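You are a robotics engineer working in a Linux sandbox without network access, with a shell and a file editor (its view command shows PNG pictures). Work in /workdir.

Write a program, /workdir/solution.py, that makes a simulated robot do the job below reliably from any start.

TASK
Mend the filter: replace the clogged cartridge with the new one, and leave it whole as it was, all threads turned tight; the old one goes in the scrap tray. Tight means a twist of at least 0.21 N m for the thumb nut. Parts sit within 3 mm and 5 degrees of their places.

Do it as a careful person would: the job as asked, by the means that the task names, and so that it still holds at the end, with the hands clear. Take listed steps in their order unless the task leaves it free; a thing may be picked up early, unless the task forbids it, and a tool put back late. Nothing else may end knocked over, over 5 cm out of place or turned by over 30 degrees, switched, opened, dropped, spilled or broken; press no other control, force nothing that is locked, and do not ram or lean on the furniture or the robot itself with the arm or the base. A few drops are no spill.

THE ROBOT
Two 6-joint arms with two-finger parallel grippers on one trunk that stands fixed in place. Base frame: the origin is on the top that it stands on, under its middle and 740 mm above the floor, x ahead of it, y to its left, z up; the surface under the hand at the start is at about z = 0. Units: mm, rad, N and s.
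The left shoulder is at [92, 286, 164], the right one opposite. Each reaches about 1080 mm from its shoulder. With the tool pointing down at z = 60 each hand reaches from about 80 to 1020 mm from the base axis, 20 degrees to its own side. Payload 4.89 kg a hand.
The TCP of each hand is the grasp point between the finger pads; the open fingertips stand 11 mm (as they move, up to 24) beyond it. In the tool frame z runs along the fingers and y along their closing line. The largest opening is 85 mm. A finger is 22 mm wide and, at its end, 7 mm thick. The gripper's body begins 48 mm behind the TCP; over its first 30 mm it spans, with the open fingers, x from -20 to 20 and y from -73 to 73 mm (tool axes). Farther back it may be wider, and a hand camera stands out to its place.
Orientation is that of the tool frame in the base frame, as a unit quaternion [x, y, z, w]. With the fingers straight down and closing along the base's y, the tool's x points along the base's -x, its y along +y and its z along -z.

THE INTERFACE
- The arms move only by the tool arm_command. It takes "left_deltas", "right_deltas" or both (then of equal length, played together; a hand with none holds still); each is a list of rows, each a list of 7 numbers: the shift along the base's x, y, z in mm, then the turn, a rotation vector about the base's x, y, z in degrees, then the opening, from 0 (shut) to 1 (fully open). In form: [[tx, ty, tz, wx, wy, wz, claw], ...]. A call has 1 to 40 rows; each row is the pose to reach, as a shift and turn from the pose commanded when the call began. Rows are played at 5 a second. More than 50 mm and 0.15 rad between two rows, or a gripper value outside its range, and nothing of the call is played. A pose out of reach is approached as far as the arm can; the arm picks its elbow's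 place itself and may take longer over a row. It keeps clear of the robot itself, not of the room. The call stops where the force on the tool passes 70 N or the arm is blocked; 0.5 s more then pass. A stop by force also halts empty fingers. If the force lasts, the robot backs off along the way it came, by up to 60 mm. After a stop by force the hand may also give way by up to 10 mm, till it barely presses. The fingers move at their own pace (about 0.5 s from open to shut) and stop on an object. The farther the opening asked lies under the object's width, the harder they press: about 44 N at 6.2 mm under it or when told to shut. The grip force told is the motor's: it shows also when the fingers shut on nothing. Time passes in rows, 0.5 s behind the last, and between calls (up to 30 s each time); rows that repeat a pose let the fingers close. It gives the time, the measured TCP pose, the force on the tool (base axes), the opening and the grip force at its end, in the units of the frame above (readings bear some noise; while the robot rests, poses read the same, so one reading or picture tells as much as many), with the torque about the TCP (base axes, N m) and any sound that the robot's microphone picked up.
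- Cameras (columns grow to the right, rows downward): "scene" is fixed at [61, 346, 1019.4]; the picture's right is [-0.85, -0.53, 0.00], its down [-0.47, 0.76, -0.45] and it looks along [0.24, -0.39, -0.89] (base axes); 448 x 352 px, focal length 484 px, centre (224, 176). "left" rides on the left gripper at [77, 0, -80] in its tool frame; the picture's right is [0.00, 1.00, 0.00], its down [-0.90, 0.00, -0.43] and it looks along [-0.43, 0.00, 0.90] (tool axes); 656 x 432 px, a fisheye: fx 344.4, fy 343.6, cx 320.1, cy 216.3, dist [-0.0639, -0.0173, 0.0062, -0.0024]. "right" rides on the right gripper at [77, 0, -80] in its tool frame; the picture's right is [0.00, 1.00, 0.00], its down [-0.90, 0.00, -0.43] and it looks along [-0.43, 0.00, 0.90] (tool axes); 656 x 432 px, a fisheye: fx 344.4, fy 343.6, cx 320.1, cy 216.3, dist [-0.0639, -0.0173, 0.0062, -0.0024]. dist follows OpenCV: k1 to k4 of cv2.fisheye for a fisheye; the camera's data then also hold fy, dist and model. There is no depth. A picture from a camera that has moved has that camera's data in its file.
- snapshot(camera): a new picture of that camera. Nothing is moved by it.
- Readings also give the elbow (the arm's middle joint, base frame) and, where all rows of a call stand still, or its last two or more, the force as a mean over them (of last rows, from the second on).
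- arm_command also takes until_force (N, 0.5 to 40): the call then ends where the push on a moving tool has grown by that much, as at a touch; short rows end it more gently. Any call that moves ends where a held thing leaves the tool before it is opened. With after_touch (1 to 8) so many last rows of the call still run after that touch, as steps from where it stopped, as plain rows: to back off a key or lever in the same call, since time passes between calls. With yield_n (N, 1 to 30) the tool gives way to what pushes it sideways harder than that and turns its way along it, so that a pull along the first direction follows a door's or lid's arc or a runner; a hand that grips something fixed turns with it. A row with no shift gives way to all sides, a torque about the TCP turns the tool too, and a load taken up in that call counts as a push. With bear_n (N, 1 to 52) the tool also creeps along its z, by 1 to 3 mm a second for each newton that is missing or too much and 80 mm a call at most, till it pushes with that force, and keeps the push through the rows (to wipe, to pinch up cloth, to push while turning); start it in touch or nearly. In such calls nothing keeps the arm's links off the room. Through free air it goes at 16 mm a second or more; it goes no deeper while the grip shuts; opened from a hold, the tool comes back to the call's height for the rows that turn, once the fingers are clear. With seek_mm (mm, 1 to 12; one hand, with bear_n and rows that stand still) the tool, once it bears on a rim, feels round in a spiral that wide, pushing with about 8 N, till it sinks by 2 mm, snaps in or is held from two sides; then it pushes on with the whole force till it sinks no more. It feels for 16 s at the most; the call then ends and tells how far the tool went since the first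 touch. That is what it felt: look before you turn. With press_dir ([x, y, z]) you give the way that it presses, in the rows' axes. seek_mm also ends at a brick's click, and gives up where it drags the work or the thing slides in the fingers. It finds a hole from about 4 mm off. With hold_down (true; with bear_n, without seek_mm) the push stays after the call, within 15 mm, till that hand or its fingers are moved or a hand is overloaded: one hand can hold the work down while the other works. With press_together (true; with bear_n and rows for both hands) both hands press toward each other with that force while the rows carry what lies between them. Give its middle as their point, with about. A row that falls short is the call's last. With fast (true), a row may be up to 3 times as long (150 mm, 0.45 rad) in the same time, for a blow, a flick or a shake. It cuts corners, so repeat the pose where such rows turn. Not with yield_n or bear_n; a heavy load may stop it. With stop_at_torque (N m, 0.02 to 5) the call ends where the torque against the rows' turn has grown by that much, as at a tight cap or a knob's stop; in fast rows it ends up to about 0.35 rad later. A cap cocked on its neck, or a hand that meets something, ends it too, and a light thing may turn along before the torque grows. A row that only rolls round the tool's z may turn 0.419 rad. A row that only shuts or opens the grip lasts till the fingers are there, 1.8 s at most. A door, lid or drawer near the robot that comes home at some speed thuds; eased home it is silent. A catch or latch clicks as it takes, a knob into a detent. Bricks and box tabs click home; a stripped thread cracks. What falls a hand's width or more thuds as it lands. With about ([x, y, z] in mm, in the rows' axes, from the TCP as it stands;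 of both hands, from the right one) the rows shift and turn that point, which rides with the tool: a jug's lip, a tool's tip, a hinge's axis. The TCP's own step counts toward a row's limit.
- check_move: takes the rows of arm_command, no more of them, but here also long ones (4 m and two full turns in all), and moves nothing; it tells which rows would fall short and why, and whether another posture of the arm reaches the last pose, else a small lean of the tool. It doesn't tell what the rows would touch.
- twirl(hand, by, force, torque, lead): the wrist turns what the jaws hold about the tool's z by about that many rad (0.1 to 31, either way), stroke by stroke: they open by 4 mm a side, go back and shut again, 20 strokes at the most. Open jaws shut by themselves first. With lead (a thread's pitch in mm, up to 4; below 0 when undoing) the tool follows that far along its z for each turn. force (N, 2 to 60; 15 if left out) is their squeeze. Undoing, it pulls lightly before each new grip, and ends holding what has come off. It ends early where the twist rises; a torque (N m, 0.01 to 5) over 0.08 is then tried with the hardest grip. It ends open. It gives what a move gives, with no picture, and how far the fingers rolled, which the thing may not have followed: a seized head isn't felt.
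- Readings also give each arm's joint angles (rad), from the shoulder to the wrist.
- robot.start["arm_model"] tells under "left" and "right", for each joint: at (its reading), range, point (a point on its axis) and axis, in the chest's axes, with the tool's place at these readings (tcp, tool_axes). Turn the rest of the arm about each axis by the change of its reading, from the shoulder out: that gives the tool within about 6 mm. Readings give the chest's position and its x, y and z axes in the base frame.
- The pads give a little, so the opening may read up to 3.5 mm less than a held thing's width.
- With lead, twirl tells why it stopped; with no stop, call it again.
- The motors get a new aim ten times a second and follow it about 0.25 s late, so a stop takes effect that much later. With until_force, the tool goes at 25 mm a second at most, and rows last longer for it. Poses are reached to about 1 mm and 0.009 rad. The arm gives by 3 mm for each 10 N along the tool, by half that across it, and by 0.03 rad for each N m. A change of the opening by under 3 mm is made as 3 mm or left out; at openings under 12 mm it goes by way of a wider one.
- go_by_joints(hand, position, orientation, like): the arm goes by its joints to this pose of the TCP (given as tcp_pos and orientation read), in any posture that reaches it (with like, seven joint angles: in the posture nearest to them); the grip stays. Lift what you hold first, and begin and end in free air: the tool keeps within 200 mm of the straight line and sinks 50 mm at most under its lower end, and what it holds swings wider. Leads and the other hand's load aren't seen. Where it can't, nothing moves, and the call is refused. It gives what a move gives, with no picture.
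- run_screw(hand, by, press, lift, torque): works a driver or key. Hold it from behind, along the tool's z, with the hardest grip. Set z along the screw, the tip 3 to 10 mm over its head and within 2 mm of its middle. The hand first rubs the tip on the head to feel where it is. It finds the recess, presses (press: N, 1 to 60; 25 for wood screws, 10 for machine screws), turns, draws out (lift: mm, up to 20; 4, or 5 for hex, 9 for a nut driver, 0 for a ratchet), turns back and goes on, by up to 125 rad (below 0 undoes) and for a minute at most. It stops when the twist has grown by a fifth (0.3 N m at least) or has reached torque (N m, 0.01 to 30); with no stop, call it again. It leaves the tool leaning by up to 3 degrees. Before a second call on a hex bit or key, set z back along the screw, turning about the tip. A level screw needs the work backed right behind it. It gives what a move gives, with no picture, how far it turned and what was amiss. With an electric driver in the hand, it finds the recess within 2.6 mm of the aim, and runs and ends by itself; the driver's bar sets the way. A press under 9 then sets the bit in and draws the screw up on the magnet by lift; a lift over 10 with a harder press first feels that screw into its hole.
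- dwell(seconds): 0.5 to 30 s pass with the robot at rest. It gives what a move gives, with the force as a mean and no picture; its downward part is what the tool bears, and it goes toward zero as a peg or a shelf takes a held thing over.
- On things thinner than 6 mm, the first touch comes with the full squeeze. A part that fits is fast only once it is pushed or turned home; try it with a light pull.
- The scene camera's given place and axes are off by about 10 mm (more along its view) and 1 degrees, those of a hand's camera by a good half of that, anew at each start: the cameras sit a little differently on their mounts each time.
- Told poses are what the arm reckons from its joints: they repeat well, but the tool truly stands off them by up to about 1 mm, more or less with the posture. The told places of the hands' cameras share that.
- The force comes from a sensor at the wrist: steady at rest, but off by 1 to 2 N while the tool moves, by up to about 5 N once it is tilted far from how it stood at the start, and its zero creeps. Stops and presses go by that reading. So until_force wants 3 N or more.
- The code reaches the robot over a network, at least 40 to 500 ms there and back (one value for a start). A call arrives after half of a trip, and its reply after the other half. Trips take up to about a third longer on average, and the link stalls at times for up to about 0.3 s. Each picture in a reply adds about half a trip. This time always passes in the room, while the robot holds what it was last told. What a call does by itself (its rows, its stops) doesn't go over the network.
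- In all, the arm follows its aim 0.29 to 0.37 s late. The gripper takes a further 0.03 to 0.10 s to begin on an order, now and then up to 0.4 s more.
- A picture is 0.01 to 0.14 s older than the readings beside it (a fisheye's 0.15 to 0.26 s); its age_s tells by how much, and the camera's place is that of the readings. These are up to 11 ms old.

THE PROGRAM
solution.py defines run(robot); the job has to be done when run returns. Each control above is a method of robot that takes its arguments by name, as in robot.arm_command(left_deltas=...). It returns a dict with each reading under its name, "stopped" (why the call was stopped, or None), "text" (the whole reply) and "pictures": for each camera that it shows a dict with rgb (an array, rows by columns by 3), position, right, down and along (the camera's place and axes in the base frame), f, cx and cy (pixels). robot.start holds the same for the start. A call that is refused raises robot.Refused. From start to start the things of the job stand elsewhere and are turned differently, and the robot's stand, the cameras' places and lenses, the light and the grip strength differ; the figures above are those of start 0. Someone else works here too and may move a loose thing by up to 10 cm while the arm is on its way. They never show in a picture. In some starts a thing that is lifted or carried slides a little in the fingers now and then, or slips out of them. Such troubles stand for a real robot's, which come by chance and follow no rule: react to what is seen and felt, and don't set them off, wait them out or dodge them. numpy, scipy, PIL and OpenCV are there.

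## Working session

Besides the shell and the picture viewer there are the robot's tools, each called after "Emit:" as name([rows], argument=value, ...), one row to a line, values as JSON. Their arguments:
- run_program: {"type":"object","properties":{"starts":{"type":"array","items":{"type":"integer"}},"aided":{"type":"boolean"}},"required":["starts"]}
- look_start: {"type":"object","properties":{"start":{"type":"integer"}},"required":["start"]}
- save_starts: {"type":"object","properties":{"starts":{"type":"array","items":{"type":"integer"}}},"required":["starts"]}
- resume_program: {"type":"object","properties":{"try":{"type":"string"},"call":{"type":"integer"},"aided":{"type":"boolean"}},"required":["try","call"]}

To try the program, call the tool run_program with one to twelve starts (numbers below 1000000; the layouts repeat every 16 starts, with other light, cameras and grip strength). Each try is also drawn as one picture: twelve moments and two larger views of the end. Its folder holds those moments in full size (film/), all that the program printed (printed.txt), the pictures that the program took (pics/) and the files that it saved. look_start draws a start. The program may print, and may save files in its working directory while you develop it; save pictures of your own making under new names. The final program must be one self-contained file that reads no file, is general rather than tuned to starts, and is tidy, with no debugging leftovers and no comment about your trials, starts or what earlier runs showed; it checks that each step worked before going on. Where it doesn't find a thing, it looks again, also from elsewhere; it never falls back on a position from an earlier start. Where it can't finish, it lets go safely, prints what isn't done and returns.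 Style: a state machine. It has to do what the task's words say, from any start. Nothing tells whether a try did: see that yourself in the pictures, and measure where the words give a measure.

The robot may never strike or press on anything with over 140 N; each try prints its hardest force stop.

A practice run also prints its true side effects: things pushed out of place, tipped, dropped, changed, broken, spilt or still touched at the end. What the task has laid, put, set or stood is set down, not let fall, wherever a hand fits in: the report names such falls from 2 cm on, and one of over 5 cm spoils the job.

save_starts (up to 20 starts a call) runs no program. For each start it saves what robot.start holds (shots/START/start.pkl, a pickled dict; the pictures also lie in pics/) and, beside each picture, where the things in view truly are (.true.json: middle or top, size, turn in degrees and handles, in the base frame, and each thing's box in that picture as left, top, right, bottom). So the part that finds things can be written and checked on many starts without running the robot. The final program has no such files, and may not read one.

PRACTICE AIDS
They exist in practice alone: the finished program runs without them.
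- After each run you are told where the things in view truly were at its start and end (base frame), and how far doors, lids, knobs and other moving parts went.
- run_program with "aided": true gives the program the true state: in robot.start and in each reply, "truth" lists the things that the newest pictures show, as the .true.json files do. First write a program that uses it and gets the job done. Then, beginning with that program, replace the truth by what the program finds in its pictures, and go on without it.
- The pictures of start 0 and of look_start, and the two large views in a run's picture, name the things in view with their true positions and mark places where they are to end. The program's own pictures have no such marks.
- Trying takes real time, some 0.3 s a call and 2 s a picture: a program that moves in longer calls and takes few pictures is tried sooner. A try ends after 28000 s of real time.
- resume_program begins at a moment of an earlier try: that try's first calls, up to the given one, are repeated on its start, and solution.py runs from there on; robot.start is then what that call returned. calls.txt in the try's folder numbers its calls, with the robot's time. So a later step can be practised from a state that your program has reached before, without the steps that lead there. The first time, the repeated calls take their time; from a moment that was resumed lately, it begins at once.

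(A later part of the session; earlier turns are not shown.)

View /workdir/pics/v.png

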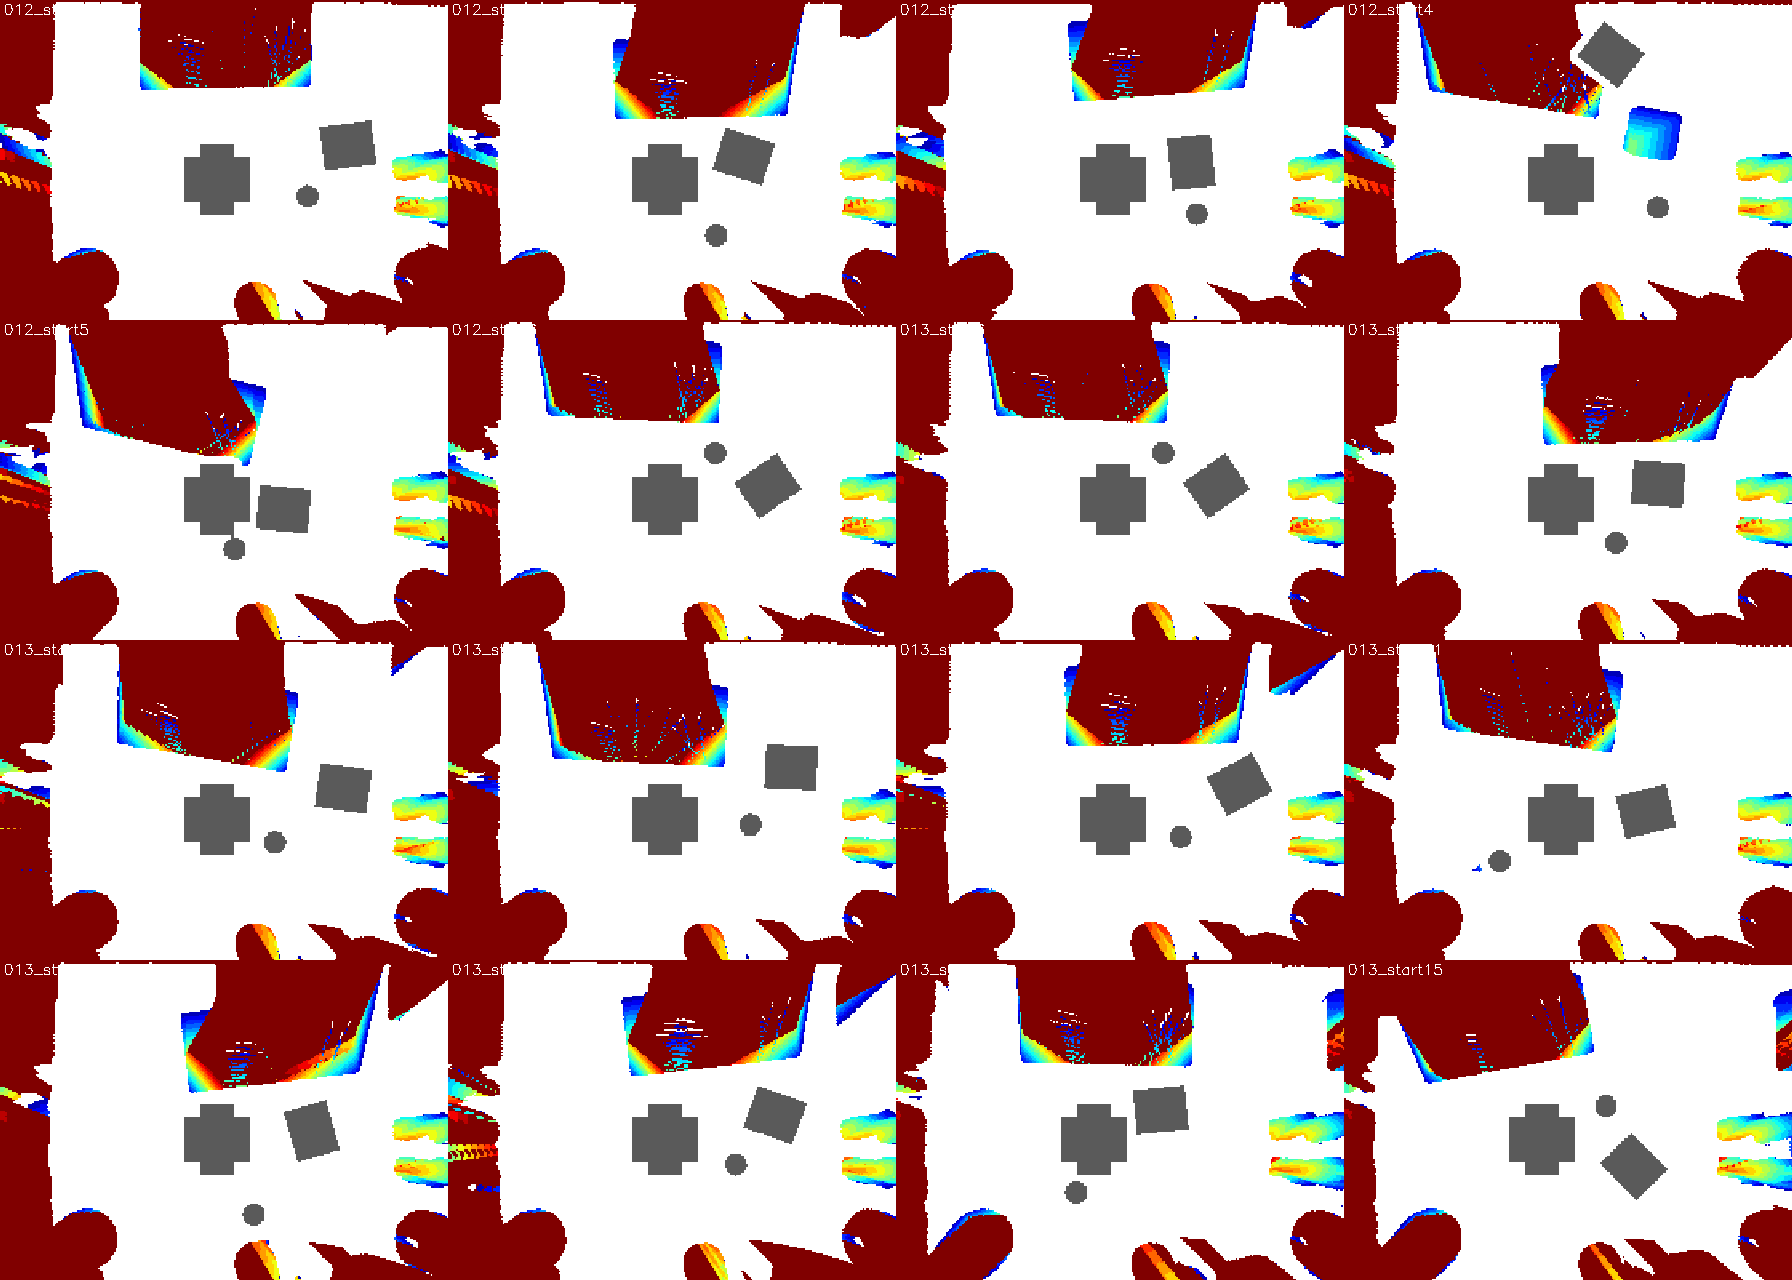

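```bash
cd /workdir && ls -la . src dev && cat src/a_geometry.py src/b_things.py
```

```text
.:
total 44
drwxr-xr-x  8 agent agent  4096 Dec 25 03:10 .
drwxr-xr-x 22 root  root   4096 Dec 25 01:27 ..
drwxr-xr-x  2 agent agent  4096 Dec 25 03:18 dev
drwxr-xr-x  2 agent agent  4096 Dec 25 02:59 pics
drwxr-xr-x 28 agent agent  4096 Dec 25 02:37 runs
drwxr-xr-x 18 agent agent  4096 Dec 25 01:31 shots
-rw-r--r--  1 agent agent 11865 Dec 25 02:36 solution.py
drwxr-xr-x  2 agent agent  4096 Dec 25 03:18 src
drwxr-xr-x  3 agent agent  4096 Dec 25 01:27 start0

dev:
total 300
drwxr-xr-x 2 agent agent  4096 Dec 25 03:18 .
drwxr-xr-x 8 agent agent  4096 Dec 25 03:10 ..
-rw-r--r-- 1 agent agent  4044 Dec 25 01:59 base.py
-rw-r--r-- 1 agent agent  2652 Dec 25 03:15 core.py
-rw-r--r-- 1 agent agent  2116 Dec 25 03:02 data.py
-rw-r--r-- 1 agent agent  3810 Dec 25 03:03 dims.py
-rw-r--r-- 1 agent agent   626 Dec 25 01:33 e1.py
-rw-r--r-- 1 agent agent  2390 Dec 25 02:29 e10.py
-rw-r--r-- 1 agent agent  7821 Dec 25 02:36 e11.py
-rw-r--r-- 1 agent agent  1032 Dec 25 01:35 e2.py
-rw-r--r-- 1 agent agent   862 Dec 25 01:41 e3.py
-rw-r--r-- 1 agent agent  1632 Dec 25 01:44 e4.py
-rw-r--r-- 1 agent agent   529 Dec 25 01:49 e5.py
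-rw-r--r-- 1 agent agent  1593 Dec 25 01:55 e6.py
-rw-r--r-- 1 agent agent  2127 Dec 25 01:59 e7.py
-rw-r--r-- 1 agent agent  1503 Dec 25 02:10 e8.py
-rw-r--r-- 1 agent agent   983 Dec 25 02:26 e9.py
-rw-r--r-- 1 agent agent   881 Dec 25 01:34 mont.py
-rw-r--r-- 1 agent agent  4144 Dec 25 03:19 mounts.pkl
-rw-r--r-- 1 agent agent 76398 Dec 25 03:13 res0.pkl
-rw-r--r-- 1 agent agent 77015 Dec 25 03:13 res1.pkl
-rw-r--r-- 1 agent agent   651 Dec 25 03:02 t1.py
-rw-r--r-- 1 agent agent  2062 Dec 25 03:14 t10.py
-rw-r--r-- 1 agent agent  1155 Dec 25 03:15 t11.py
-rw-r--r-- 1 agent agent  1562 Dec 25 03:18 t12.py
-rw-r--r-- 1 agent agent  1138 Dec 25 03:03 t2.py
-rw-r--r-- 1 agent agent  1285 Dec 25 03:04 t3.py
-rw-r--r-- 1 agent agent  2429 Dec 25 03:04 t4.py
-rw-r--r-- 1 agent agent  1940 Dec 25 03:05 t5.py
-rw-r--r-- 1 agent agent  1206 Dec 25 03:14 t6.py
-rw-r--r-- 1 agent agent   488 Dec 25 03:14 t7.py
-rw-r--r-- 1 agent agent   509 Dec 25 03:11 t8.py
-rw-r--r-- 1 agent agent  1437 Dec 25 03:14 t9.py
-rw-r--r-- 1 agent agent   760 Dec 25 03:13 t9b.py
-rw-r--r-- 1 agent agent   615 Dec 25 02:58 view.py
-rw-r--r-- 1 agent agent  7758 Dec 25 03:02 vis.py

src:
total 36
drwxr-xr-x 2 agent agent  4096 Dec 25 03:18 .
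drwxr-xr-x 8 agent agent  4096 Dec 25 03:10 ..
-rw-r--r-- 1 agent agent  4320 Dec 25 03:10 a_geometry.py
-rw-r--r-- 1 agent agent  2387 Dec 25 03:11 b_things.py
-rw-r--r-- 1 agent agent 11922 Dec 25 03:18 c_vision.py
-rw-r--r-- 1 agent agent  1869 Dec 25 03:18 d_table.py
"""Mend the water filter: strip it, scrap the clogged cartridge, and rebuild it round the new one.

The left hand does the work and looks through its own camera. Lengths are in mm, angles in
degrees, and the place of a thing is the middle of its foot in the base frame.
"""
from dataclasses import dataclass, field

import cv2
import numpy as np
from scipy.spatial.transform import Rotation

UP = np.array([0.0, 0.0, 1.0])


# ---------------------------------------------------------------------------- geometry

def unit(v):
    return v / np.maximum(np.linalg.norm(v, axis=-1, keepdims=True), 1e-9)


def spin(x=0.0, y=0.0, z=0.0):
    return Rotation.from_rotvec([x, y, z], degrees=True).as_matrix()


def heading(axes):
    """The turn about the vertical, read off the y axis."""
    return float(np.degrees(np.arctan2(-axes[0, 1], axes[1, 1])))


def wrap(angle, period=360.0):
    return (angle + period / 2) % period - period / 2


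def apart(a, b):
    """Level distance."""
    return np.linalg.norm(np.asarray(a)[..., :2] - np.asarray(b)[..., :2], axis=-1)


def lattice(*spans, step):
    """Points that fill a rectangle or a box, its faces included."""
    ticks = [np.linspace(a, b, int(np.ceil(abs(b - a) / step)) + 1) for a, b in spans]
    return np.stack(np.meshgrid(*ticks, indexing="ij"), -1).reshape(-1, len(spans))


def circle(radius, z, count, y=0.0):
    a = np.linspace(0, 2 * np.pi, count, endpoint=False)
    return np.column_stack([radius * np.cos(a), y + radius * np.sin(a), np.full(count, float(z))])


class Shape:
    """A solid in its own frame.

    drums: (y, radius, bottom, top); boxes: (half x, half y, bottom, top);
    rings: (y, radius, z), the rims of holes and chamfers.
    """

    def __init__(self, drums=(), boxes=(), rings=()):
        self.drums, self.boxes, self.rings = drums, boxes, rings
        pieces = [lattice((-a, a), (-b, b), (low, high), step=4) for a, b, low, high in boxes]
        for y, radius, low, high in drums:
            pieces += [circle(r, z, int(1.6 * r) + 1, y) for r in np.arange(radius, 0, -4)
                       for z in np.linspace(low, high, 2 if r < radius else int((high - low) / 4) + 2)]
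        self.cloud = np.vstack(pieces)
        self.height = self.cloud[:, 2].max()

    def holds(self, points):
        x, y, z = np.moveaxis(points, -1, 0)
        inside = np.zeros(x.shape, bool)
        for c, radius, low, high in self.drums:
            inside |= (np.hypot(x, y - c) < radius - 0.1) & (z > low + 0.1) & (z < high - 0.1)
        for a, b, low, high in self.boxes:
            inside |= (abs(x) < a - 0.1) & (abs(y) < b - 0.1) & (z > low + 0.1) & (z < high - 0.1)
        return inside

    def edges(self, eye, step=2.0):
        """Points on the edges and outlines that show from eye, with their directions."""
        rings, lines = list(self.rings), []
        for y, radius, low, high in self.drums:
            rings += [(y, radius, low), (y, radius, high)]
            away = np.hypot(eye[0], eye[1] - y)
            if away > radius:
                for side in (-1, 1):
                    a = np.arctan2(eye[1] - y, eye[0]) + side * np.arccos(radius / away)
                    at = radius * np.cos(a), y + radius * np.sin(a)
                    lines.append(((*at, low), (*at, high), 2 * step))
        for a, b, low, high in self.boxes:
            for z in (low, high):
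                corners = [(a, b, z), (-a, b, z), (-a, -b, z), (a, -b, z)]
                lines += [(corners[k - 1], corners[k], step) for k in range(4)]
        points, directions = [], []
        for y, radius, z in rings:
            points.append(circle(radius, z, max(16, int(2 * np.pi * radius / step)), y))
            directions.append(unit(np.cross(UP, points[-1] - [0, y, z])))
        for start, end, spacing in lines:
            run = np.subtract(end, start)
            count = max(1, int(np.linalg.norm(run) / spacing))
            points.append(start + np.outer((np.arange(count) + 0.5) / count, run))
            directions.append(np.tile(unit(run), (count, 1)))
        points, directions = np.vstack(points), np.vstack(directions)
        rays = points[:, None] + unit(eye - points)[:, None] * np.geomspace(0.5, 220, 48)[:, None]
        shown = ~self.holds(rays).any(1)
        return points[shown], directions[shown]


# ---------------------------------------------------------------------------- the things

@dataclass(frozen=True, eq=False)
class Kind:
    """What a thing looks like and how it is held."""
    shape: Shape
    tint: tuple             # log red/green and log blue/green against the table's wood
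    spread: tuple           # how far the tint may stray
    spots: np.ndarray       # points that show the tint from above
    round: bool = True
    width: float = 0.0      # between the pads
    grip: float = 0.0       # the TCP's height over the foot
    gap: float = 0.0        # the opening to come down with


STUD_Y = 62.0
STUD_TOP = 199.0
YOKE_SPOTS = lattice((-7, 7), (-42, 42), (12, 12), step=14)
GREY = (-0.175, 0.34), (0.07, 0.10)
CARTRIDGE = Shape(drums=[(0, 26, 0, 80)], rings=[(0, 6.9, 80)])

NUT = Kind(Shape(drums=[(0, 13.1, 0, 13)], rings=[(0, 2.8, 13)]),
           (0.04, -0.40), (0.08, 0.13), circle(8, 13, 10), width=27.5, grip=25.5, gap=46)
YOKE = Kind(Shape(boxes=[(12, 76, 0, 12)], rings=[(STUD_Y, 3.5, 12), (-STUD_Y, 3.5, 12)]),
            (0.08, -0.74), (0.10, 0.22), YOKE_SPOTS, round=False, width=24, grip=25, gap=46)
BELL = Kind(Shape(drums=[(0, 38.8, 1, 126.5), (0, 15.6, 128, 147.7)]),
            (-0.45, 0.73), (0.20, 0.20), circle(28, 128, 12), width=32, grip=154, gap=56)
SCREEN = Kind(Shape(drums=[(0, 30.9, 0, 105), (0, 8.4, 107, 122)]),
              *GREY, circle(22, 107, 12), width=18, grip=134, gap=44)
CAP = Kind(Shape(drums=[(0, 24, 1, 5.2), (0, 10.7, 5.2, 20.1)]),
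           (0.82, 0.24), (0.25, 0.15), circle(17, 5, 12), width=22, grip=32, gap=46)
NEW = Kind(CARTRIDGE, *GREY, circle(17, 80, 12), width=51, grip=78, gap=74)
CLOGGED = Kind(CARTRIDGE, (0.14, -0.10), (0.06, 0.09), circle(17, 80, 12), width=51, grip=78, gap=74)
TRAY = Kind(Shape(boxes=[(63, 53, 3, 30)]),
            *GREY, lattice((-45, 45), (-36, 36), (15, 15), step=24), round=False)
FILTER = Kind(Shape(drums=[(STUD_Y, 13.5, 185, 197.1), (-STUD_Y, 13.5, 185, 197.1), (0, 39, 28, 149.8)],
                    boxes=[(12, 75.8, 173, 185), (54.8, 79.6, 0, 5)],
                    rings=[(STUD_Y, 2.95, 197.1), (-STUD_Y, 2.95, 197.1)]),
              YOKE.tint, YOKE.spread, YOKE_SPOTS + 173 * UP, round=False)
FRAME = Shape(drums=[(STUD_Y, 7, 0, STUD_TOP), (-STUD_Y, 7, 0, STUD_TOP), (0, 6, 0, 113), (0, 46, 0, 32)],
              boxes=[(55, 80, 0, 6), (85, 40, 0, 24)])
```

```bash
cd /workdir && cat src/c_vision.py src/d_table.py
```

```text
# ---------------------------------------------------------------------------- seeing

def sample(image, pixels):
    flat = pixels.reshape(-1, 2).astype(np.float32)
    table = np.resize(flat, (len(flat) // 4096 + 1, 4096, 2) if len(flat) > 4096 else (1, max(len(flat), 1), 2))
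    values = cv2.remap(image, table, None, cv2.INTER_LINEAR, borderMode=cv2.BORDER_CONSTANT)
    return values.reshape(-1, *image.shape[2:])[:len(flat)].reshape(*pixels.shape[:-1], *image.shape[2:])


def fingertip(opening):
    """How far the fingertips stand beyond the TCP."""
    return float(np.interp(opening, [20, 28, 40, 52, 70, 85], [24.4, 24.0, 22.9, 20.9, 16.5, 11.4]))


def told_axes(picture):
    return Rotation.from_matrix(np.column_stack([picture[k] for k in ("right", "down", "along")])).as_matrix()


class Camera:
    """What is learnt about the hand camera: the error of its mount and the wood's tint in its light."""

    def __init__(self, picture, tcp, axes):
        self.to_tcp = (tcp - picture["position"]) @ told_axes(picture)
        self.to_tool = told_axes(picture).T @ axes
        self.mount = np.zeros(6)
        self.woods = []


class View:
    """One fisheye picture, with the hand's pose when it was taken."""

    def __init__(self, camera, picture, tcp, opening):
        self.camera, self.picture, self.told = camera, picture, told_axes(picture)
        self.tcp, self.axes = tcp, self.told @ camera.to_tool
        rgb = picture["rgb"].astype(np.float32) / 255
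        self.lab = cv2.GaussianBlur(cv2.cvtColor(rgb, cv2.COLOR_RGB2Lab), (0, 0), 0.8)
        self.open = np.zeros(rgb.shape[:2], np.float32)
        cv2.circle(self.open, (int(picture["cx"]), int(picture["cy"])), 322, 1.0, -1)
        self.open[:3] = self.open[-3:] = 0
        half, tip = opening / 2, fingertip(opening)
        finger = [(half, tip + 1), (half + 10, tip + 1), (half + 16, tip - 42), (half, tip - 42)]
        linkage = [(half - 2, tip - 40), (half + 24, tip - 36), (73, -66), (60, -90), (5, -90)]
        for side in (-1, 1):
            for outline, depth in ((finger, 12), (linkage, 20)):
                corners = [(x, side * y, z) for y, z in outline for x in (-depth, depth)]
                self.paint(self.open, self.tcp + np.array(corners) @ self.axes.T, 0.0)

        light = np.log(cv2.GaussianBlur(rgb, (0, 0), 1.2) + 0.02)
        tint = light[..., [0, 2]] - light[..., [1]]
        self.lit = light.mean(-1) > -2.4
        warm = (self.open > 0) & self.lit & (tint[..., 0] > tint[..., 1] + 0.25)
        if warm.any():
            camera.woods.append(np.median(tint[warm], axis=0))
        self.tint = tint - np.median(camera.woods or [np.zeros(2)], axis=0).astype(np.float32)

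    def eye(self, mount=None):
        mount = self.camera.mount if mount is None else mount
        return self.tcp + self.told @ (mount[:3] - self.camera.to_tcp)

    def project(self, points, mount=None):
        mount, lens = self.camera.mount if mount is None else mount, self.picture
        q = (points - self.eye(mount)) @ (self.told @ spin(*mount[3:]))
        r = np.maximum(np.hypot(q[..., 0], q[..., 1]), 1e-6)
        angle = np.minimum(np.arctan2(r, q[..., 2]), 1.4)
        scale = angle * np.polyval([*lens["dist"][::-1], 1.0], angle ** 2) / r
        return np.stack([lens["cx"] + lens["f"] * q[..., 0] * scale,
                         lens["cy"] + lens["fy"] * q[..., 1] * scale], -1)

    def paint(self, image, points, value, rim=0):
        """Fill the outline of a convex set of points."""
        hull = cv2.convexHull(np.round(self.project(points)).astype(np.int32))
        cv2.fillConvexPoly(image, hull, value)
        if rim:
            cv2.polylines(image, [hull], True, value, 2 * rim)

    def likeness(self, tint, spread):
        stray = (((self.tint - np.float32(tint)) / np.float32(spread)) ** 2).sum(-1)
        return np.exp(-0.5 * stray) * self.lit * self.open

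    def tinted(self, kind, spots):
        """How well the spots (last but one axis) show the kind's tint, from 0 to 1."""
        pixels = self.project(spots)
        shown = np.maximum(sample(self.open, pixels).sum(-1), 0.6 * spots.shape[-2])
        return sample(self.likeness(kind.tint, kind.spread), pixels).sum(-1) / shown

    def stands_out(self, kind, place, axes):
        """Whether the kind's tint ends at the thing's outline."""
        halo = np.zeros_like(self.open)
        points = place + kind.shape.cloud @ axes.T
        self.paint(halo, points, 1.0, rim=12)
        self.paint(halo, points, 0.0, rim=4)
        return (halo * self.likeness(kind.tint, kind.spread)).sum() < 0.45 * (halo * self.open).sum()

    def outlined(self, points, directions):
        """How well the picture's edges run along the given ones (last but one axis), up to 1."""
        gx, gy = (cv2.Sobel(self.lab, cv2.CV_32F, *order, scale=0.125) for order in ((1, 0), (0, 1)))
        xx, yy, xy = (cv2.GaussianBlur((a * b).sum(-1), (0, 0), 1.5) for a, b in ((gx, gx), (gy, gy), (gx, gy)))
        grain = np.dstack([yy - xx, -2 * xy]) * (self.open / (xx + yy + 2.0))[..., None]
        pixels = self.project(points)
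        tx, ty = np.moveaxis(unit(self.project(points + directions) - pixels), -1, 0)
        return (sample(grain, pixels) * np.stack([tx * tx - ty * ty, 2 * tx * ty], -1)).sum(-1).mean(-1)

    def match(self, points, directions, reach):
        """The best edge within reach pixels of each point: its place, normal and weight, and if it could show."""
        pixels = self.project(points)
        along = unit(self.project(points + 0.5 * directions) - pixels)
        normal = along[:, ::-1] * [1, -1]
        steps = np.arange(-reach - 1.5, reach + 1.6, 0.5)
        across = pixels[:, None] + steps[:, None] * normal[:, None]
        profile = sum(sample(self.lab, across + k * along[:, None]) for k in (-1.5, 0, 1.5)) / 3
        slope = np.linalg.norm(profile[:, 2:] - profile[:, :-2], axis=2)
        slope *= sample(self.open, across[:, 1:-1]) > 0.99
        before, middle, after, steps = slope[:, :-2], slope[:, 1:-1], slope[:, 2:], steps[2:-2]
        peak = (middle > before) & (middle >= after) & (before > 0) & (after > 0)
        merit = peak * middle / (middle + 4) * np.exp(-0.5 * (steps / reach) ** 2)
        best = np.arange(len(merit)), merit.argmax(1)
        a, b, c = before[best], middle[best], after[best]
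        offset = steps[best[1]] + 0.25 * np.clip((a - c) / np.minimum(a - 2 * b + c, -1e-6), -1, 1)
        shown = sample(self.open, pixels) > 0.99
        return pixels + offset[:, None] * normal, normal, shown * peak[best] * b * b / (b * b + 6), shown


@dataclass
class Sighting:
    place: np.ndarray
    axes: np.ndarray
    quality: float          # the share of the outline that is met by an edge
    tinted: float
    mount: np.ndarray

    @property
    def sure(self):
        return self.quality > 0.36 and self.tinted > 0.5


def fit(views, kind, place, axes, slack, mount_slack=(0,) * 6, reaches=(8, 6, 4, 3, 2, 2)):
    """Fit a thing's edges to the pictures.

    slack: how far it may shift along and turn about its own axes; mount_slack: the same for the camera.
    """
    sigma = np.array([*slack, *mount_slack], float)
    free = np.flatnonzero(sigma)
    prior = 4 / sigma[free] ** 2
    change = np.zeros(12)

    def pose(c):
        return place + axes @ c[:3], axes @ spin(*c[3:6]), views[0].camera.mount + c[6:]

    def misses(c):
        p, r, mount = pose(c)
        return np.concatenate([((view.project(p + points @ r.T, mount) - pixels) * normal).sum(1)
                               for view, points, pixels, normal, *_ in matches])

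    camera, told = views[0].camera, views[0].camera.mount
    for reach in reaches:
        p, r, camera.mount = pose(change)
        matches = []
        for view in views:
            points, directions = kind.shape.edges((view.eye() - p) @ r)
            matches.append((view, points, *view.match(p + points @ r.T, directions @ r.T, reach), directions))
        camera.mount = told
        weight, shown, directions = (np.concatenate([m[k] for m in matches]) for k in (4, 5, 6))
        miss = misses(change)
        slopes = np.column_stack([(misses(change + 0.05 * np.eye(12)[k]) - miss) / 0.05 for k in free])
        step = np.zeros(len(free))
        for _ in range(4):
            trust = weight / (1 + (3 * (miss + slopes @ step) / reach) ** 2) ** 2
            step = -np.linalg.solve(slopes.T @ (trust[:, None] * slopes) + np.diag(prior),
                                    slopes.T @ (trust * miss) + prior * change[free])
        change[free] += step
    p, r, mount = pose(change)
    ways = np.column_stack([directions[:, 0] ** 2, 1 - directions[:, 0] ** 2])
    met = (weight * np.exp(-0.5 * misses(change) ** 2)) @ ways / np.maximum(shown @ ways, 0.4 * ways.sum(0))
    quality = float(np.sqrt(met.prod()))
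    return Sighting(p, r, quality, max(view.tinted(kind, p + kind.spots @ r.T) for view in views), mount)


def guesses(view, kind, centre, radius, count=4):
    """The likeliest upright poses of a thing within radius of centre and at its height, best first."""
    step = 2.0 if kind.round else 3.0
    places = centre + lattice((-radius, radius), (-radius, radius), (0, 0), step=step)
    core = kind.spots if kind.round else circle(5, kind.spots[0, 2], 4)
    places = places[view.tinted(kind, places[:, None] + core[::1 + len(core) // 6]) > 0.3]
    points, directions = kind.shape.edges(1e4 * UP, step=4.0)
    top = points[:, 2] > kind.spots[0, 2] - 8
    points, directions = (edge[top][::1 + top.sum() // 90] for edge in (points, directions))
    turns = np.array([spin(z=a) for a in ([0] if kind.round else range(0, 180, 4))])
    spots = np.einsum("tij,sj->tsi", turns, kind.spots)
    tinted = np.array([view.tinted(kind, places[:, None] + s) for s in spots])
    t, k = np.unravel_index(np.argsort(-tinted, axis=None)[:12000], tinted.shape)
    score = tinted[t, k] * view.outlined(places[k, None] + np.einsum("nij,sj->nsi", turns[t], points),
                                         np.einsum("nij,sj->nsi", turns[t], directions))
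    found = []
    while len(found) < count and score.size and score.max() > 0.05:
        best = score.argmax()
        found.append((places[k[best]], turns[t[best]]))
        score[apart(places[k], places[k[best]]) < 15] = 0
    return found


def search(view, kind, centre, radius):
    """Sure sightings of an upright thing within radius of centre, best first."""
    slack = (10, 10, 0, 0, 0, 0 if kind.round else 5)
    seen = [fit([view], kind, *guess, slack, reaches=(5, 3, 2, 2)) for guess in guesses(view, kind, centre, radius)]
    return sorted((s for s in seen if s.sure and view.stands_out(kind, s.place, s.axes)), key=lambda s: -s.quality)


def spot_filter(view, centre, radius):
    """Where the whole filter seems to stand in one picture; its height takes up the mount's error."""
    seen = [fit([view], FILTER, *guess, (15, 15, 15, 1, 1, 5), reaches=(12, 10, 8, 6, 4, 3, 2))
            for guess in guesses(view, FILTER, centre, radius, count=2)]
    return max((s for s in seen if s.sure and s.quality > 0.5), key=lambda s: s.quality, default=None)


def gauge_filter(far, near, rough):
    """The filter's pose and the camera's mount, from pictures taken from all four sides."""
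    seen = [spot_filter(view, rough.place * [1, 1, 0], 45) for view in near]
    if not all(seen):
        return None
    yokes = np.array([s.place + s.axes @ (185 * UP) for s in seen])
    centre = yokes.mean(0) * [1, 1, 0]
    errors = [(yoke - centre - 185 * UP) @ view.told for yoke, view in zip(yokes, near)]
    near[0].camera.mount = near[0].camera.mount - np.append(np.mean(errors, axis=0), [0, 0, 0])
    whole = fit(far + near, FILTER, centre, spin(z=wrap(heading(seen[0].axes), 180)), (3, 3, 0, 0, 0, 3),
                (4, 4, 4, 1, 1, 1), reaches=(8, 6, 4, 3, 3, 2, 2))
    return whole if whole.quality > 0.55 else None


# ---------------------------------------------------------------------------- room on the table

class Table:
    """A map of how high things stand. What hasn't been seen to be empty counts as tall."""
    CELL = 4.0
    TALL = 270.0
    X, Y = np.arange(-40, 760, CELL), np.arange(-480, 640, CELL)

    def __init__(self):
        self.cells = np.stack(np.meshgrid(self.X, self.Y, [0.0], indexing="ij"), -1)[:, :, 0]
        self.ground = np.full(self.cells.shape[:2], self.TALL, np.float32)

    def index(self, points):
        i = np.round((points[..., :2] - self.cells[0, 0, :2]) / self.CELL).astype(int)
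        return tuple(np.moveaxis(np.clip(i, 0, np.subtract(self.ground.shape, 1)), -1, 0))

    def carve(self, view):
        """The space in front of bare wood is empty."""
        wood = (view.likeness((0, 0), (0.05, 0.09)) > 0.25).astype(np.uint8)
        wood = cv2.erode(cv2.medianBlur(wood, 7), np.ones((3, 3), np.uint8)).astype(np.float32)
        for z in np.arange(0, self.TALL, 15):
            high = self.ground > z
            empty = sample(wood, view.project(self.cells[high] + z * UP)) > 0.99
            self.ground[high] = np.where(empty, z, self.ground[high])

    def grown(self, heights, margin):
        size = 2 * int(round(margin / self.CELL)) + 1
        return cv2.dilate(heights, cv2.getStructuringElement(cv2.MORPH_ELLIPSE, (size, size)))

    def stamp(self, points):
        heights = np.zeros_like(self.ground)
        np.maximum.at(heights, self.index(points), points[:, 2])
        return cv2.morphologyEx(heights, cv2.MORPH_CLOSE, np.ones((3, 3), np.uint8))

    def explain(self, points):
        """Take a known thing and its blind spots out of the ground map."""
        self.ground[self.grown(self.stamp(points), 20) > 0] = 0

    def heights(self, points):
        return np.maximum(self.ground, self.stamp(points))
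```

```bash
cd /workdir && cat dev/base.py dev/e11.py
```

```text
import numpy as np
from scipy.spatial.transform import Rotation as Rot

DOWN = Rot.from_quat([0, 1, 0, 0])

def down(yaw_deg=0.0, pitch_deg=0.0):
    return Rot.from_euler('z', yaw_deg, degrees=True) * Rot.from_euler('y', -pitch_deg, degrees=True) * DOWN

def brief(r):
    return ' | '.join(l for l in r['text'].split('\n') if not l.startswith(('left_','right_','chest','t:','left joints','right joints')))

def truth(r, name):
    return [t for t in r.get('truth', []) if name in t['name']]

class Arm:
    """Tracks commanded position p, unwrapped yaw (deg), pitch (deg), opening (mm)."""
    def __init__(self, robot, side):
        self.robot, self.side = robot, side
        self.r = robot.start
        self.op = min(85.0, self.r[side + '_opening'])
        self.sync()
        if self.r[side + '_grasp_force'] > 5: self.op = max(0, self.op - 7)
    def sync(self):
        self.p = self.pos
        self.R = self.rot
        q = self.get('joint angles')
        self.yaw = np.degrees(q[6] - q[0]) * (1 if self.side == 'left' else -1)
        self.pitch = 0.0
    def get(self, k): return np.array(self.r[self.side + '_' + k])
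    @property
    def pos(self): return self.get('tcp_pos')
    @property
    def rot(self): return Rot.from_quat(self.get('orientation'))
    @property
    def F(self): return self.get('contact_force')
    def play(self, way, **kw):
        """way: list of (p, yaw, pitch, opening), absolute"""
        for i in range(0, len(way), 40):
            part = way[i:i+40]
            rows = []
            for p, yaw, pitch, op in part:
                w = (down(yaw, pitch) * self.R.inv()).as_rotvec(degrees=True)
                rows.append([float(v) for v in (*(np.array(p) - self.p), *w, np.clip(op / 85.0, 0, 1))])
            self.r = self.robot.arm_command(**{self.side + '_deltas': rows}, **kw)
            p, self.yaw, self.pitch, self.op = part[-1]
            self.p, self.R = np.array(p, float), down(self.yaw, self.pitch)
            if 'out of reach' in self.r['text']:
                print('REACH', brief(self.r)); self.sync(); break
            if self.r['stopped']:
                if kw.get('until_force'):
                    self.p[2] = self.pos[2]
                else:
                    self.sync()
                break
        return self.r
    def line(self, a, b, step=45.0, astep=8.0):
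        pa, pb = np.array(a[0], float), np.array(b[0], float)
        pure = np.linalg.norm(pb - pa) < 3 and a[2] == b[2] == 0
        n = int(max(1, np.ceil(np.linalg.norm(pb - pa) / step), np.ceil(np.hypot(b[1] - a[1], b[2] - a[2]) / (23.5 if pure else astep))))
        return [(pa + (pb - pa) * k / n, a[1] + (b[1] - a[1]) * k / n, a[2] + (b[2] - a[2]) * k / n, b[3]) for k in range(1, n + 1)]
    @property
    def state(self): return (self.p.copy(), self.yaw, self.pitch, self.op)
    def move(self, p=None, yaw=None, pitch=None, op=None, z=None, dz=None, step=45.0, hold=0, **kw):
        p = self.p.copy() if p is None else np.array(p, float)
        if z is not None: p[2] = z
        if dz is not None: p[2] += dz
        b = (p, self.yaw if yaw is None else yaw, self.pitch if pitch is None else pitch, self.op if op is None else op)
        way = self.line(self.state, b, step)
        return self.play(way + [way[-1]] * hold, **kw)
    def show(self, tag=''):
        e = (self.rot * self.R.inv()).as_rotvec(degrees=True)
        print(tag, 't', self.r['t'], 'cmd', self.p.round(1), round(self.yaw), 'err', (self.pos - self.p).round(1), e.round(1), 'F', self.F, 'M', self.get('moment'), 'open', self.get('opening'), 'gf', self.get('grasp_force'), brief(self.r)[:110])
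    def snap(self): return self.robot.snapshot(camera=self.side)
def put(L, xy, z, op, yaw=0, up=270):
    L.move([*xy, L.p[2]], yaw=yaw)
    L.move(z=z + 6)
    L.move(z=z - 6, step=2, until_force=4); L.show('touch')
    L.move(op=op, hold=3); L.show('open')
    L.move(z=up)
def tell(r):
    for t in r['truth']:
        if not any(k in t['name'] for k in ('bottle', 'leaflet', 'tray')): print('    ', *t.values())
import pickle, builtins
LOG = open('log.txt', 'w')
def print(*a): builtins.print(*a, file=LOG, flush=True)
N = [0]
def shot(L, tag):
    r = L.snap(); p = r['pictures'][L.side]
    pickle.dump(dict(pic=p, truth=r['truth'], pos=L.pos, quat=L.get('orientation'), opening=float(L.get('opening')), tag=tag), open('shot%03d_%s.pkl' % (N[0], tag.replace(' ', '')), 'wb')); N[0] += 1
    return r
def where(r, name, near=None):
    t = [t for t in r['truth'] if name in t['name']]
    if near is not None: t.sort(key=lambda t: np.linalg.norm(np.array(t.get('centre', t.get('top')))[:len(near)] - near))
    return t[0] if t else None
def xy(t): return np.array(t.get('centre', t.get('top'))[:2], float)
def rel(L, name, tag):
    t = where(L.r, name, L.pos)
    b = brief(L.r)
    if 'force on the tool changed' in b: b = 'TOUCH ' + b.split('tool got')[-1]
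    if t: print('REL', name, tag, 't', L.r['t'], 'tcp', L.pos, 'rel', [round(float(v), 1) for v in np.array(t['centre']) - L.pos], 'tilt', t['tilt'], 'yaw', t['yaw'], 'open', L.get('opening'), L.get('grasp_force'), b[:200])
    else: print('REL', name, tag, 'unseen', b[:200])
# name: (height, seat z, tcp above foot, width, open, radius)
P = {'nut': (13, 185, 25.5, 28, 46, 14), 'yoke': (12, 173, 25, 24, 46, 50), 'bell': (148, 24, 154, 32, 54, 39), 'screen': (123, 24, 134, 18, 42, 31),
     'cap': (21, 104, 32, 22, 44, 24), 'clogged': (80, 24, 78, 52, 72, 26), 'new cart': (80, 24, 78, 52, 72, 26)}
class Lost(Exception): pass
def rect(c, size, yaw):
    g = np.array([(a, b) for a in np.linspace(-size[0] / 2, size[0] / 2, 21) for b in np.linspace(-size[1] / 2, size[1] / 2, 11)])
    return g @ Rot.from_euler('z', yaw, degrees=True).as_matrix()[:2, :2].T + c
def run(robot):
    try: job(robot)
    except Lost as e: print('LOST', e); builtins.print('LOST', e)
def job(robot):
    L = Arm(robot, 'left'); R = Arm(robot, 'right')
    R.move([420, -480, 420])
    C = xy(where(robot.start, 'bell'))
    for p in ([380, 300], [230, -40], [370, -130]):
        L.move([*p, 380], yaw=0, hold=1); shot(L, 'survey')
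    for yaw, z in ((-180, 270), (-90, 270), (90, 270), (0, 270)):
        L.move([*C, z], yaw=yaw, hold=1); shot(L, 'calib')
    S = robot.start
    tray, leaf, new = where(S, 'tray'), where(S, 'filter leaflet'), where(S, 'new cart')
    obst = [(rect(xy(tray), (130, 110), tray['yaw']), 0), (rect(xy(leaf), (420, 193), leaf['yaw']), 15), (rect(C + [10, 0], (120, 150), 0), 0), (rect(xy(new), (52, 52), 0), 20), (rect(np.array([30, 0]), (120, 100), 0), 40)]
    G = np.array([(x, y) for x in range(150, 460, 10) for y in range(-260, 431, 10) if np.hypot(x - 60, y - 420) > 285 and (y > -120 or x > 300)], float)
    spot = {}
    for key, name in (('bell', 'bell'), ('screen', 'screen'), ('cap', 'cap'), ('yoke', 'yoke'), ('n0', 'nut'), ('n1', 'nut')):
        rad = P[name][5]
        d = np.min([np.linalg.norm(G[:, None] - o[None], axis=2).min(1) - m for o, m in obst], axis=0) - rad
        k = np.argmax(np.minimum(d, 45) - 0.02 * np.linalg.norm(G - C - [40, 150], axis=1))
        spot[key] = G[k]; print(key, G[k], d[k])
        obst.append((rect(G[k], (24, 152) if name == 'yoke' else (2 * rad, 2 * rad), 0), 15 if key in ('bell', 'screen') else 0))
    def check(name, tag):
        rel(L, name, tag)
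        if L.get('opening') < P[name][3] - 4.5 or L.r['stopped'] and 'force on the tool changed' not in L.r['stopped']:
            print('TEXT', brief(L.r)); shot(L, 'lost'); L.move(op=85, z=400); shot(L, 'lost'); rel(L, name, 'lost'); raise Lost(name)
    def take(name, c, foot, yaw, up):
        h, _, g, w, op, _ = P[name]
        for k in range(3):
            L.move([*c, L.p[2]], yaw=yaw, op=op)
            L.move(z=foot + g + 70, hold=1); r = shot(L, 'hover_' + name)
            t = where(r, name, c)
            c2 = xy(t)
            if np.linalg.norm(c2 - c) < 3: break
            print('MOVED', name, c, t); L.move(z=270); c = c2
        L.move(z=foot + g + 25); L.move(z=foot + g, step=8, until_force=6); rel(L, name, 'down')
        L.move(op=0, hold=2); check(name, 'grip'); shot(L, 'gripped_' + name)
        L.move(dz=30, step=10); check(name, 'lift')
        L.move(z=up, step=25); check(name, 'lift')
    def put(name, c, foot, yaw, clear=15):
        h, _, g, w, op, _ = P[name]
        L.move([*c, L.p[2]], yaw=yaw); check(name, 'carry')
        L.move(z=foot + g + clear, hold=1); check(name, 'lower'); shot(L, 'held_' + name)
        t = where(L.r, name, L.pos); off = xy(t) - L.pos[:2]
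        if np.linalg.norm(off) > 1.6: L.move([*(c - off), L.p[2]])
        L.move(z=foot + g - 5, step=5, until_force=8); check(name, 'touch')
        for k in range(3):
            t = where(L.r, name, L.pos)
            if t['foot_top_z'][0] < foot + 2: break
            print('STUCK', t)
            L.play([L.state] * 3, bear_n=8, seek_mm=4); print(brief(L.r)); L.sync(); rel(L, name, 'seek')
            L.move(z=foot + g - 5, step=5, until_force=8); check(name, 'touch')
    def leave(name, foot, up):
        L.move(op=P[name][4], hold=2); L.move(z=foot + P[name][2] + 70, hold=1); shot(L, 'left_' + name); rel(L, name, 'left'); L.move(z=up)
    def limits():
        mid = L.yaw - np.degrees(L.get('joint angles')[6]); return mid - 165, mid + 165
    for key, dy in (('n0', 62), ('n1', -62)):
        L.move([*(C + [0, dy]), 270], yaw=0, op=42); L.move(z=210.5)
        lo, hi = limits(); p = L.p.copy()
        for k in range(12):
            way = [(p, L.yaw, 0, 37)] * 2
            way += L.line(way[-1], (p, lo, 0, 37)); way += [(p, lo, 0, 0)] * 3
            p = p + [0, 0, 330 / 360]
            way += L.line(way[-1], (p + [0, 0, 0.5], hi, 0, 0)); way += [(p + [0, 0, 2.5], hi, 0, 0)] * 3
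            L.play(way); L.show('stroke')
            if L.F[2] > -2.5: break
        L.move(dz=12, step=4); check('nut', 'lift'); L.move(z=250); check('nut', 'lift')
        put('nut', spot[key], 0, 0); leave('nut', 0, 270)
    for name, up, yaw, yaw2 in (('yoke', 250, 90, 90), ('bell', 365, 45, 0), ('screen', 345, 45, 0), ('cap', 250, 45, 0)):
        take(name, C, P[name][1], yaw, up); put(name, spot[name], 0, yaw2); leave(name, 0, 270)
    take('clogged', C, 24, 45, 290)
    L.move([*xy(tray), 290], yaw=0, hold=1); r = shot(L, 'overtray'); t = where(r, 'tray'); print('TRAY', tray, t)
    put('clogged', xy(t), 4, 0); leave('clogged', 4, 270)
    c = xy(new)
    take('new cart', c, 0, -60 if c[1] > 150 else 0 if c[0] > 170 else -90, 290); put('new cart', C, 24, 45, 100); leave('new cart', 24, 270)
    for name, up, yaw, yaw2, clear in (('cap', 250, 45, 0, 20), ('screen', 345, 45, 0, 110), ('bell', 365, 45, 0, 133), ('yoke', 250, 90, 90, 35)):
        take(name, spot[name], 0, yaw2, up); put(name, C, P[name][1], yaw, clear); leave(name, P[name][1], 270)
    for key, dy in (('n1', -62), ('n0', 62)):
        take('nut', spot[key], 0, 0, 250); put('nut', C + [0, dy], 191, 0, 18)
        lo, hi = limits(); p = np.array([*(C + [0, dy]), L.p[2]])
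        L.move(op=37, hold=2); L.move(p)
        done = False
        for k in range(9):
            way = [(p, L.yaw, 0, 37)] * 2
            way += L.line(way[-1], (p, hi, 0, 37)); way += [(p, hi, 0, 0)] * 3
            L.play(way)
            q = p - [0, 0, 330 / 360]
            L.play(L.line(L.state, (q - [0, 0, 1.0 if k == 0 else 0], lo, 0, 0)), stop_at_torque=0.12); p = q
            L.show('screw'); rel(L, 'nut', 'screw')
            if L.r['stopped']: break
        for k in range(25):
            if L.yaw < lo + 5:
                L.move(op=37, hold=2); L.move(yaw=hi - 100); L.move(op=0, hold=3)
            L.move(yaw=L.yaw - 3, hold=2); L.show('tight'); rel(L, 'nut', 'tight')
            if L.get('moment')[2] > 0.36: break
        L.move(op=42, hold=2); L.move(z=270, hold=1); L.move(yaw=0, hold=1); shot(L, 'done')
    builtins.print('DONE')
```

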